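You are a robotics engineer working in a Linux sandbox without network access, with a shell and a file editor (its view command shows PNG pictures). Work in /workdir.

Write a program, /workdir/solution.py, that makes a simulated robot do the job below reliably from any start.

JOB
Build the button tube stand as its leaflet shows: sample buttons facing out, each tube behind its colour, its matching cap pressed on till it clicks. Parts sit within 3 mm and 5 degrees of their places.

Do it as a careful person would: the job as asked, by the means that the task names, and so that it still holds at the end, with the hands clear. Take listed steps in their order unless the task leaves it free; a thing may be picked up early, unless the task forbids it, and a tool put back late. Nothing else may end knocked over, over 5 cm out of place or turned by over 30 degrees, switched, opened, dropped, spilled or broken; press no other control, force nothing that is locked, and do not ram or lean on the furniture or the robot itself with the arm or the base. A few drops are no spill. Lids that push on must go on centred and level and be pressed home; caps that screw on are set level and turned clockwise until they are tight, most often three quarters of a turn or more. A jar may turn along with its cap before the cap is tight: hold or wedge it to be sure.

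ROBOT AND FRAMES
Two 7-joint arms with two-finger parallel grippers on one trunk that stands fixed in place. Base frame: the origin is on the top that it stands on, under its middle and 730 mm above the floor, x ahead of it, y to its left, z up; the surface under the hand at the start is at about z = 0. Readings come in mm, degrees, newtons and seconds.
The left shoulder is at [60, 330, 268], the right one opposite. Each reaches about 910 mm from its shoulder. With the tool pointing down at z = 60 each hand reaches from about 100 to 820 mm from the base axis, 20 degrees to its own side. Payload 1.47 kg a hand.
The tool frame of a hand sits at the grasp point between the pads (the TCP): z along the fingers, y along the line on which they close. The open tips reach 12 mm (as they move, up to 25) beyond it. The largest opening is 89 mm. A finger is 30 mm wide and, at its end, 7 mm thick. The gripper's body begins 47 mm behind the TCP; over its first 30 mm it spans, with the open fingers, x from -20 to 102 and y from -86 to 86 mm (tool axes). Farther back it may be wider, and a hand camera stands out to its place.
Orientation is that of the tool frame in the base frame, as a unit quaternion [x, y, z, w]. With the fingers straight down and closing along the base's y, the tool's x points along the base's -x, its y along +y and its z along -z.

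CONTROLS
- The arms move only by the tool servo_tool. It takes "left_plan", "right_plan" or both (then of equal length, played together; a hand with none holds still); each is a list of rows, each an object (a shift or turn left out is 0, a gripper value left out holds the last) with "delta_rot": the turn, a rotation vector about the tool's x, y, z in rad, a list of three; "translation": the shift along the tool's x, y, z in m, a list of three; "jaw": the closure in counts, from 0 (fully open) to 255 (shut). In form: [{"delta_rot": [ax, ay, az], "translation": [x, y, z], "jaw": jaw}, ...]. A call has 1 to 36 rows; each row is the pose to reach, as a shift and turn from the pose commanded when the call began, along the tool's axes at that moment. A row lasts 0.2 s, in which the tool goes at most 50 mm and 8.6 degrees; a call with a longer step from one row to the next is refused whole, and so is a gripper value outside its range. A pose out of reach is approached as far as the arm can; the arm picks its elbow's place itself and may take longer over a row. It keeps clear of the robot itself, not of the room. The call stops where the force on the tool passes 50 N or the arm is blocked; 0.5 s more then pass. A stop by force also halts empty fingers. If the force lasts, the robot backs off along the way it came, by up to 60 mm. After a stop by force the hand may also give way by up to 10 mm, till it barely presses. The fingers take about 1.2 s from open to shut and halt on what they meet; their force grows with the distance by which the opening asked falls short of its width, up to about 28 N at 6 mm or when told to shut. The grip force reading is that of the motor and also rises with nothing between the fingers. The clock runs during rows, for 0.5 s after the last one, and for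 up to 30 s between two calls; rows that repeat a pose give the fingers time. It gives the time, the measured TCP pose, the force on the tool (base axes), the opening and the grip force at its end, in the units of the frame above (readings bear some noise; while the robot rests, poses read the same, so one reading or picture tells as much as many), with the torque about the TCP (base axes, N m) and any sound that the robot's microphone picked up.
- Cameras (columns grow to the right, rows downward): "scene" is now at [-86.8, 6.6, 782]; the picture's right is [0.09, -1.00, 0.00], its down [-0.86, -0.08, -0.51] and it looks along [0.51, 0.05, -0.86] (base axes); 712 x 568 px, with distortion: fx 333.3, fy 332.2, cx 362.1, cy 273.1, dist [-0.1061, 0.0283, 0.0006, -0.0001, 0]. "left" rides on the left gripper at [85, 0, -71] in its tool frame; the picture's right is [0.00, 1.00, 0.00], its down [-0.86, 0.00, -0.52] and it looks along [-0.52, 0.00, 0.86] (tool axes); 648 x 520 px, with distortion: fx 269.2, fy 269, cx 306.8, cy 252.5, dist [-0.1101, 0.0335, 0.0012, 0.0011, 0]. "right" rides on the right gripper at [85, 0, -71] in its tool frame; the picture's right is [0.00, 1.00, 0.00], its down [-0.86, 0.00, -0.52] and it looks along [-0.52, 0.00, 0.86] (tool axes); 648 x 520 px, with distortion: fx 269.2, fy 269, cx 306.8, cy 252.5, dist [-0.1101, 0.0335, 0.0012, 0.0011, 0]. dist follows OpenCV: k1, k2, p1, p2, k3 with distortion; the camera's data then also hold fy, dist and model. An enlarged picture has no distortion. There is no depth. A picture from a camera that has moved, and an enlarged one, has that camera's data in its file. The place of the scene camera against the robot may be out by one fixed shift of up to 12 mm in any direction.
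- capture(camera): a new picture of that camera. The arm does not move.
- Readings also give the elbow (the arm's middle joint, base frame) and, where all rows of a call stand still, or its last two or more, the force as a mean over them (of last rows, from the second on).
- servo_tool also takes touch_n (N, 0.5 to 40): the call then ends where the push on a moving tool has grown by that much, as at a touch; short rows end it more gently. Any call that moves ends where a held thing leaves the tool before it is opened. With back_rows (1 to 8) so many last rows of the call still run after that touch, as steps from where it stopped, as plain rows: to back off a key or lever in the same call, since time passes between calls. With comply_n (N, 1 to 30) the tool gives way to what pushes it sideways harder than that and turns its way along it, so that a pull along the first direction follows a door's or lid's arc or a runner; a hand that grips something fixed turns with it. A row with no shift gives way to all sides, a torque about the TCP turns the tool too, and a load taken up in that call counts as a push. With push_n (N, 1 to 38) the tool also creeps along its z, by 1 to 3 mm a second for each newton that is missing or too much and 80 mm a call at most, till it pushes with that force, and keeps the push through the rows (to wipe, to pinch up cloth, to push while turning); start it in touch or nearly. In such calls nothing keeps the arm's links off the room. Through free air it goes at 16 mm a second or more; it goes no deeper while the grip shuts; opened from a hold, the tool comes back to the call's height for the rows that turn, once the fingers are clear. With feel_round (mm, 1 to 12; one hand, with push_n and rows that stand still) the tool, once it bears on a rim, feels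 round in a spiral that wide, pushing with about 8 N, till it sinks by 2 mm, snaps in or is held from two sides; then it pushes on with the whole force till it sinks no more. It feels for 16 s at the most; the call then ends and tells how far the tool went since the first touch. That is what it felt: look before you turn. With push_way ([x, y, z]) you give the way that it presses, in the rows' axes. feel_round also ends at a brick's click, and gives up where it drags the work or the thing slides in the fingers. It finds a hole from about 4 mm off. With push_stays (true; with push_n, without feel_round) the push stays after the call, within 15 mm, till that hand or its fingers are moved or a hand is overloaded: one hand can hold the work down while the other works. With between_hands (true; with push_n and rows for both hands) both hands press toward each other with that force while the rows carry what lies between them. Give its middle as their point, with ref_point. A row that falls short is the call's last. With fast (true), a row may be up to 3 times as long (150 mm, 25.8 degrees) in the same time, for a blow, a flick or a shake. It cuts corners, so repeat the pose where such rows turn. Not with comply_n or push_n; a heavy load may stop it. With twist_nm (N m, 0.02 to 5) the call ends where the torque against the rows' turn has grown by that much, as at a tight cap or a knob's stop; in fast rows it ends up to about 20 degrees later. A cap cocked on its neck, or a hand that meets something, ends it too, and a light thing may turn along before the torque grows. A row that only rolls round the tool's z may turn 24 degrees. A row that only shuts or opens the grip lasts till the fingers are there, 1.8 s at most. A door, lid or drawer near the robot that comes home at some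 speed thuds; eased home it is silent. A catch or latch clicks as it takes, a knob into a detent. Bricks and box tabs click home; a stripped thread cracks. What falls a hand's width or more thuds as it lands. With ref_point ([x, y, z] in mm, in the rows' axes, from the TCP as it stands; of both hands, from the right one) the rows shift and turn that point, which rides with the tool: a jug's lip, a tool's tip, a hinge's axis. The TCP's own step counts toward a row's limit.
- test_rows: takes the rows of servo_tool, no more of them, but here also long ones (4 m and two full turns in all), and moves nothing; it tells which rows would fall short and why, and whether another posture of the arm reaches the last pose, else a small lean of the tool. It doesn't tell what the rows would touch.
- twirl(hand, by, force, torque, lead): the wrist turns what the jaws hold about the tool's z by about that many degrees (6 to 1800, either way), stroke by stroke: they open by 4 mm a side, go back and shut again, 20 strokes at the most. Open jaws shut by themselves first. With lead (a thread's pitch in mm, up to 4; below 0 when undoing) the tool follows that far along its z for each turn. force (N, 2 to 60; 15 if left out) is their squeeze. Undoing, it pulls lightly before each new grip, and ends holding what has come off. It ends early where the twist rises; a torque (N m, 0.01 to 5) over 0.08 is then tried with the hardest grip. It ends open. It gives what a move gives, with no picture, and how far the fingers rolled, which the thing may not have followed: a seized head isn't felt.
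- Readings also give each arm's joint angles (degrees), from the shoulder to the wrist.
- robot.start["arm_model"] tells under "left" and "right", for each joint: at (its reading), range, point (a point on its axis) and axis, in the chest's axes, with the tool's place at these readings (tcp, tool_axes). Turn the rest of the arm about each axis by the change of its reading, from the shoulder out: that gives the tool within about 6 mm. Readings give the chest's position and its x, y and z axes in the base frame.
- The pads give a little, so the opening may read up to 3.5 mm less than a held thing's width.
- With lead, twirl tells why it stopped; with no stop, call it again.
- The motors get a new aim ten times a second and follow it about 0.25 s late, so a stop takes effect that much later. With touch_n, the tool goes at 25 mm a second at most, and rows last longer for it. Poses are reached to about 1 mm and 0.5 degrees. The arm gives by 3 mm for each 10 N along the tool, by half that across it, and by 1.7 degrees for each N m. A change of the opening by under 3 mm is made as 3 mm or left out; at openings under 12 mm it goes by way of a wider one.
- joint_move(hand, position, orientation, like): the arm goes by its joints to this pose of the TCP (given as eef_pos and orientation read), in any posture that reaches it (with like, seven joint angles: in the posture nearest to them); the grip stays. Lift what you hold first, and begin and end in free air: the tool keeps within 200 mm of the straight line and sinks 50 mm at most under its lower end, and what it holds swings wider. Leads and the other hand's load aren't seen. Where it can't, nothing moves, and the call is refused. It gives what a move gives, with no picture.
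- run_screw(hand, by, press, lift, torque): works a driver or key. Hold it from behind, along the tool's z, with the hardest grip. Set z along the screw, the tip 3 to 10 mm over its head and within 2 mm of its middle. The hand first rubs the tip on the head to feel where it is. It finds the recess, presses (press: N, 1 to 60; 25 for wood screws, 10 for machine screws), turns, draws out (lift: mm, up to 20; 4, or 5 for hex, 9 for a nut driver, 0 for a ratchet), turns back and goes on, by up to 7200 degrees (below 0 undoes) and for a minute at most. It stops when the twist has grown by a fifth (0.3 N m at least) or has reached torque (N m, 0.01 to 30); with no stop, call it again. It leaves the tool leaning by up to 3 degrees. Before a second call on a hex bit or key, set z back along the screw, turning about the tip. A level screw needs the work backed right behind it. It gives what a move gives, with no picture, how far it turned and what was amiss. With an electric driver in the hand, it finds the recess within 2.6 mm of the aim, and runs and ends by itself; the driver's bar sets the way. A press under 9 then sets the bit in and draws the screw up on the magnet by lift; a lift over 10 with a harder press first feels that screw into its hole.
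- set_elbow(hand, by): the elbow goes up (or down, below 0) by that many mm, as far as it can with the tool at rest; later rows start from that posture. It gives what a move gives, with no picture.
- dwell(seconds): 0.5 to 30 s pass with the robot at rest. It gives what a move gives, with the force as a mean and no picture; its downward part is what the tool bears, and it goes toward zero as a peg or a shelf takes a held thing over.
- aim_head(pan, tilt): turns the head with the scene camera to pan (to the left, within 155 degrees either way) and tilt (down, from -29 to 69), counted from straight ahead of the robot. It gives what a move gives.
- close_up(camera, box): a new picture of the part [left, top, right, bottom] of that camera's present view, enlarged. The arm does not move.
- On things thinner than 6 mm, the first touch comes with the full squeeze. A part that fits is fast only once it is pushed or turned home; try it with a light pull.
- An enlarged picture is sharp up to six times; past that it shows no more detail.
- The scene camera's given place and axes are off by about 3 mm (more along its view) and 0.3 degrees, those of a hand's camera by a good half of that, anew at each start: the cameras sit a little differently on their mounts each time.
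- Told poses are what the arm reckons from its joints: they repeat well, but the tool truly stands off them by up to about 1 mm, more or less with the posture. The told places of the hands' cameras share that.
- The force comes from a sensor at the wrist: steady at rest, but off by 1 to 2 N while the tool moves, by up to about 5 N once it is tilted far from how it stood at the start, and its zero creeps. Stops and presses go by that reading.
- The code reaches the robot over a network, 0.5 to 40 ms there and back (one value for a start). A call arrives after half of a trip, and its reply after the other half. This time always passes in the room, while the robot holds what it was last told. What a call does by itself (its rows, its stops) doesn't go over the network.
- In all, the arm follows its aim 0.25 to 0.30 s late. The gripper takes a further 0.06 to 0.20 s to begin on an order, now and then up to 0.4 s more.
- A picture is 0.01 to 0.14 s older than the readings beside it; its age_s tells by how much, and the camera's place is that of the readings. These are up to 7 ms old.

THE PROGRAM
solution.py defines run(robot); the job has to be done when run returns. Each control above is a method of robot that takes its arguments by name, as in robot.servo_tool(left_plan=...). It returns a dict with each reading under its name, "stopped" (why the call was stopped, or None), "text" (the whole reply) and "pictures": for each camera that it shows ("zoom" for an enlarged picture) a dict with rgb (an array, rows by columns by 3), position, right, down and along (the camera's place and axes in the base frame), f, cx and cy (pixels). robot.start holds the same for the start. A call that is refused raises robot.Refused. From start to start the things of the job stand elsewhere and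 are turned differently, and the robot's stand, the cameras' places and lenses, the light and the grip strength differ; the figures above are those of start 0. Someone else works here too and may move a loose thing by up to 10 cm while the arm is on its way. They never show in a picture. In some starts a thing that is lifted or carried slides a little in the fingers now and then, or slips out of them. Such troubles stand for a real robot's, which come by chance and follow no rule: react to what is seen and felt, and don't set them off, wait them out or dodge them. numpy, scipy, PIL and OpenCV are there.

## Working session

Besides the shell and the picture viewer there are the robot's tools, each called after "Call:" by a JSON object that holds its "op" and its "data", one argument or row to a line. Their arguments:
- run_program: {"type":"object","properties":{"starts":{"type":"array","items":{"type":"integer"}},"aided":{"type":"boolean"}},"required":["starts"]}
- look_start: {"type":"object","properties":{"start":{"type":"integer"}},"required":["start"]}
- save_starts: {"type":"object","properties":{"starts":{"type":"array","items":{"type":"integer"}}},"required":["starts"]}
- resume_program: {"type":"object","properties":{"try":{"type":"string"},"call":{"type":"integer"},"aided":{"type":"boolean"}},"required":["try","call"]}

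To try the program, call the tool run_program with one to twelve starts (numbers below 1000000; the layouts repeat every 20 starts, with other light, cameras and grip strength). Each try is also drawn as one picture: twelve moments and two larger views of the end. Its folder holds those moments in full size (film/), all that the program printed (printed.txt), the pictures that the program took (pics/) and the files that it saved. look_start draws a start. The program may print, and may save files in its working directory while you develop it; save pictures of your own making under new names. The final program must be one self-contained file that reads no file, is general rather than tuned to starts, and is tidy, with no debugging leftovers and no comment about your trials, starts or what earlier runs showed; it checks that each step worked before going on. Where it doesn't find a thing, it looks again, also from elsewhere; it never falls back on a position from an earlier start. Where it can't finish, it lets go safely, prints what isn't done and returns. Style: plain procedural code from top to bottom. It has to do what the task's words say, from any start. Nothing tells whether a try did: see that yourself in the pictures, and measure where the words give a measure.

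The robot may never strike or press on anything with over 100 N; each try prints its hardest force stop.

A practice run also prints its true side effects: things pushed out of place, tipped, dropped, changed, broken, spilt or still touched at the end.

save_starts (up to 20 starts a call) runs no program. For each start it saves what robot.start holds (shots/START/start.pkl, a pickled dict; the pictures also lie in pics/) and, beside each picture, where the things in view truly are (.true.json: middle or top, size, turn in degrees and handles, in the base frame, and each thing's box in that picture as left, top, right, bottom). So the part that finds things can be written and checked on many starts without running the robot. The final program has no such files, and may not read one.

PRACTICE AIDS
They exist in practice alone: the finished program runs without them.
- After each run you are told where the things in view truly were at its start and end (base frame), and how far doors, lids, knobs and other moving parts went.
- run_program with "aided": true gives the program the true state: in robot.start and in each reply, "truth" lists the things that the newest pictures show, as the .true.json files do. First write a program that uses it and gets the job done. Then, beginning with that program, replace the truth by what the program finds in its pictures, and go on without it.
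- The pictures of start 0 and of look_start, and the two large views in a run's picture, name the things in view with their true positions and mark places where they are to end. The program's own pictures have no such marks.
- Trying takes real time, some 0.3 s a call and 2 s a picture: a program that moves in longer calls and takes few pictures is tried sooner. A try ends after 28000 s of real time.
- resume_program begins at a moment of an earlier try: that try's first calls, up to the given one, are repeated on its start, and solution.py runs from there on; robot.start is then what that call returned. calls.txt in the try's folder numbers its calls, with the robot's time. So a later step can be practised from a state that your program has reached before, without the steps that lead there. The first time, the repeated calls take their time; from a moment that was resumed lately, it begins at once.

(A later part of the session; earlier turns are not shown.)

```bash
cd /workdir; cut -c1-110 runs/013_start0/log.txt
```

```text
like [ 54. -10.   0. 132.   0.  57.  54.]
r 4.5 [300   0 200] at [300.2   0.3 200. ] [   0.11   -0.   -179.89] F [0.3, 0.2, 0.0] M [-0.02, 0.04, 0.0] w 
[0. 0. 0.] {} 0 err [0.2 0.3 0.2] [0.   0.   0.23]
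[0. 0. 0.] {} 5 err [0.2 0.3 0.2] [0.   0.   0.23]
[  0.   0. -30.] {} 0 err [0.3 0.5 0.2] [-0.11  0.    0.23]
[0. 0. 0.] {} 0 err [ 0.  -0.3  0.1] [0.   0.   0.23]
[ 0.  0. -5.] {'touch_n': 5} 0 err [ 0.1  0.  -0.6] [-0.11  0.    0.23]
[ 0.  0. -3.] {'touch_n': 5} 0 err [ 0.2 -0.3  0.5] [-0.11  0.    0.23]
[ 0.  0. -3.] {'touch_n': 5} 0 err [0.4 0.  0. ] [0.   0.   0.23]
[ 0.  0. -9.] {'touch_n': 5} 0 err [ 0.3  0.2 -0.4] [0.   0.   0.23]
[ 0.  0. 50.] {} 4 err [ 0.  -0.   0.1] [0.   0.   0.23]
[  0.   0. -30.] {} 0 err [ 0.3  0.2 -0.1] [-0.11  0.    0.23]
[0. 0. 0.] {} 0 err [0.2 0.1 0.1] [0.   0.   0.23]
[ 0.  0. -5.] {'touch_n': 5} 0 err [ 0.3 -0.1 -0.2] [-0.11  0.    0.23]
[ 0.  0. -3.] {'touch_n': 5} 0 err [ 0.3 -0.2 -0.5] [-0.11  0.    0.23]
[ 0.  0. -3.] {'touch_n': 5} 0 err [0.3 0.2 0.1] [0.   0.   0.23]
[ 0.  0. -9.] {'touch_n': 5} 0 err [ 0.2  0.  -0.3] [0.   0.   0.23]
[ 0.  0. 50.] {} 4 err [ 0.1 -0.3  0. ] [0.   0.   0.23]
[0.3 0.  0. ] {} 0 err [-0.3 -0.3  0. ] [0.   0.   0.23]
[0.3 0.  0. ] {} 0 err [-0.6 -0.3  0. ] [0.   0.   0.23]
[0.3 0.  0. ] {} 0 err [ 0.5 -0.2  0. ] [0.   0.   0.23]
[-0.3 -0.   0. ] {} 0 err [ 0.6 -0.2  0. ] [0.   0.   0.23]
[-0.3 -0.   0. ] {} 0 err [-0.4 -0.1  0. ] [0.   0.   0.23]
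[-0.3 -0.   0. ] {} 0 err [ 0.  -0.2  0.1] [0.   0.   0.23]
[0.  0.5 0. ] {} 0 err [-0.3  0.3 -0.1] [0.   0.   0.23]
[0.  0.5 0. ] {} 0 err [-0.3 -0.3 -0.1] [0.   0.   0.23]
[ 0.  -0.5  0. ] {} 0 err [-0.3  0.2 -0.1] [0.   0.   0.23]
[ 0.  -0.5  0. ] {} 0 err [ 0.3 -0.4 -0.3] [0.   0.   0.23]
[   0. -200.    0.] {} 0 err [-0.2 -0.1 -0.4] [ 0.11 -0.    0.23]
[0. 0. 0.] {} 0 err [-0.2  0.1 -0.4] [-0.11  0.    0.23]
[  0. 200.   0.] {} 0 err [ 0.9 -1.2  0.5] [0.   0.   0.23]
[0. 0. 0.] {} 0 err [-0.4  0.3 -0.6] [-0.11  0.    0.23]
like [ -27.  -41.    0.  135.    0.   86. -117.]
r 43.6 [ 300 -450  330] at [ 299.6 -450.   330. ] [ -0.24   0.08 -89.84] F [0.6, 0.0, -0.2] M [0.0, 0.08, 0.0]
like [ 51. -29.   0. 146.   0.  64. -39.]
l 46.3 [260  80 220] at [259.7  80.2 220.5] [-0.08  0.08 90.  ] F [0.5, 0.0, 0.4] M [0.0, 0.07, 0.0] w 88.8 0.
[0. 0. 0.] {} 0 err [-0.1  0.2  0.6] [-0.08 -0.08  0.  ]
[0. 0. 0.] {} 5 err [-0.1  0.2  0.6] [-0.08 -0.08  0.  ]
[  0.   0. -30.] {} 0 err [0.1 0.  0.1] [0. 0. 0.]
[0. 0. 0.] {} 0 err [0.1 0.1 0.3] [-0.08 -0.08  0.  ]
[ 0.  0. -5.] {'touch_n': 5} 0 err [ 0.1 -0.1  0.2] [0. 0. 0.]
[ 0.  0. -3.] {'touch_n': 5} 0 err [ 0.1 -0.1 -0.3] [-0.16  0.    0.  ]
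[ 0.  0. -3.] {'touch_n': 5} 0 err [ 0.2 -0.3 -0.6] [-0.16  0.    0.  ]
[ 0.  0. -9.] {'touch_n': 5} 0 err [ 0.3 -0.3 -0.6] [-0.16  0.    0.  ]
[ 0.  0. 50.] {} 4 err [ 0.   0.2 -0.4] [-0.16  0.    0.  ]
[  0.   0. -30.] {} 0 err [-0.4 -0.3  0.3] [0. 0. 0.]
[0. 0. 0.] {} 0 err [-0.4 -0.2  0. ] [-0.08 -0.08  0.  ]
[ 0.  0. -5.] {'touch_n': 5} 0 err [-0.3 -0.4 -0.4] [0. 0. 0.]
[ 0.  0. -3.] {'touch_n': 5} 0 err [-0.2 -0.2  0.4] [-0.16  0.    0.  ]
[ 0.  0. -3.] {'touch_n': 5} 0 err [-0.1 -0.7  0. ] [-0.08 -0.08  0.  ]
[ 0.  0. -9.] {'touch_n': 5} 0 err [-0.1  0.2  0. ] [-0.08 -0.08  0.  ]
[ 0.  0. 50.] {} 4 err [-0.1  0.2  0.2] [-0.16  0.    0.  ]
[0.3 0.  0. ] {} 0 err [-0.4  0.2  0.1] [-0.08 -0.08  0.  ]
[0.3 0.  0. ] {} 0 err [ 0.1  0.5 -0.2] [-0.16  0.    0.  ]
[0.3 0.  0. ] {} 0 err [-0.2  0.4 -0.1] [-0.08 -0.08  0.  ]
[-0.3  0.   0. ] {} 0 err [ 0.1  0.4 -0.1] [-0.08 -0.08  0.  ]
[-0.3  0.   0. ] {} 0 err [-0.4  0.3  0. ] [-0.08 -0.08  0.  ]
[-0.3  0.   0. ] {} 0 err [0.  0.4 0. ] [-0.08 -0.08  0.  ]
[0.  0.5 0. ] {} 0 err [ 0.  -0.1  0. ] [-0.08 -0.08  0.  ]
[0.  0.5 0. ] {} 0 err [-0.1  0.4  0. ] [-0.08 -0.08  0.  ]
[ 0.  -0.5  0. ] {} 0 err [-0.1 -0.3 -0.1] [-0.08 -0.08  0.  ]
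[ 0.  -0.5  0. ] {} 0 err [-0.1  0.2 -0.1] [-0.08 -0.08  0.  ]
[   0. -200.    0.] {} 0 err [-0.7  0.3 -0.7] [ 0.    0.   -0.16]
[0. 0. 0.] {} 0 err [-0.5  0.5 -0.5] [-0.16  0.    0.  ]
[  0. 200.   0.] {} 0 err [ 0.  -0.5  0.4] [-0.16  0.    0.  ]
[0. 0. 0.] {} 0 err [ 0.1 -0.6  0.4] [-0.08 -0.08  0.  ]
like [ -27.  -41.    0.  135.    0.   86. -117.]
l 83.5 [300 450 330] at [299.8 450.4 330.4] [-0.24  0.08 90.  ] F [0.6, -0.1, 0.4] M [0.01, 0.1, 0.0] w 88.8 0
```

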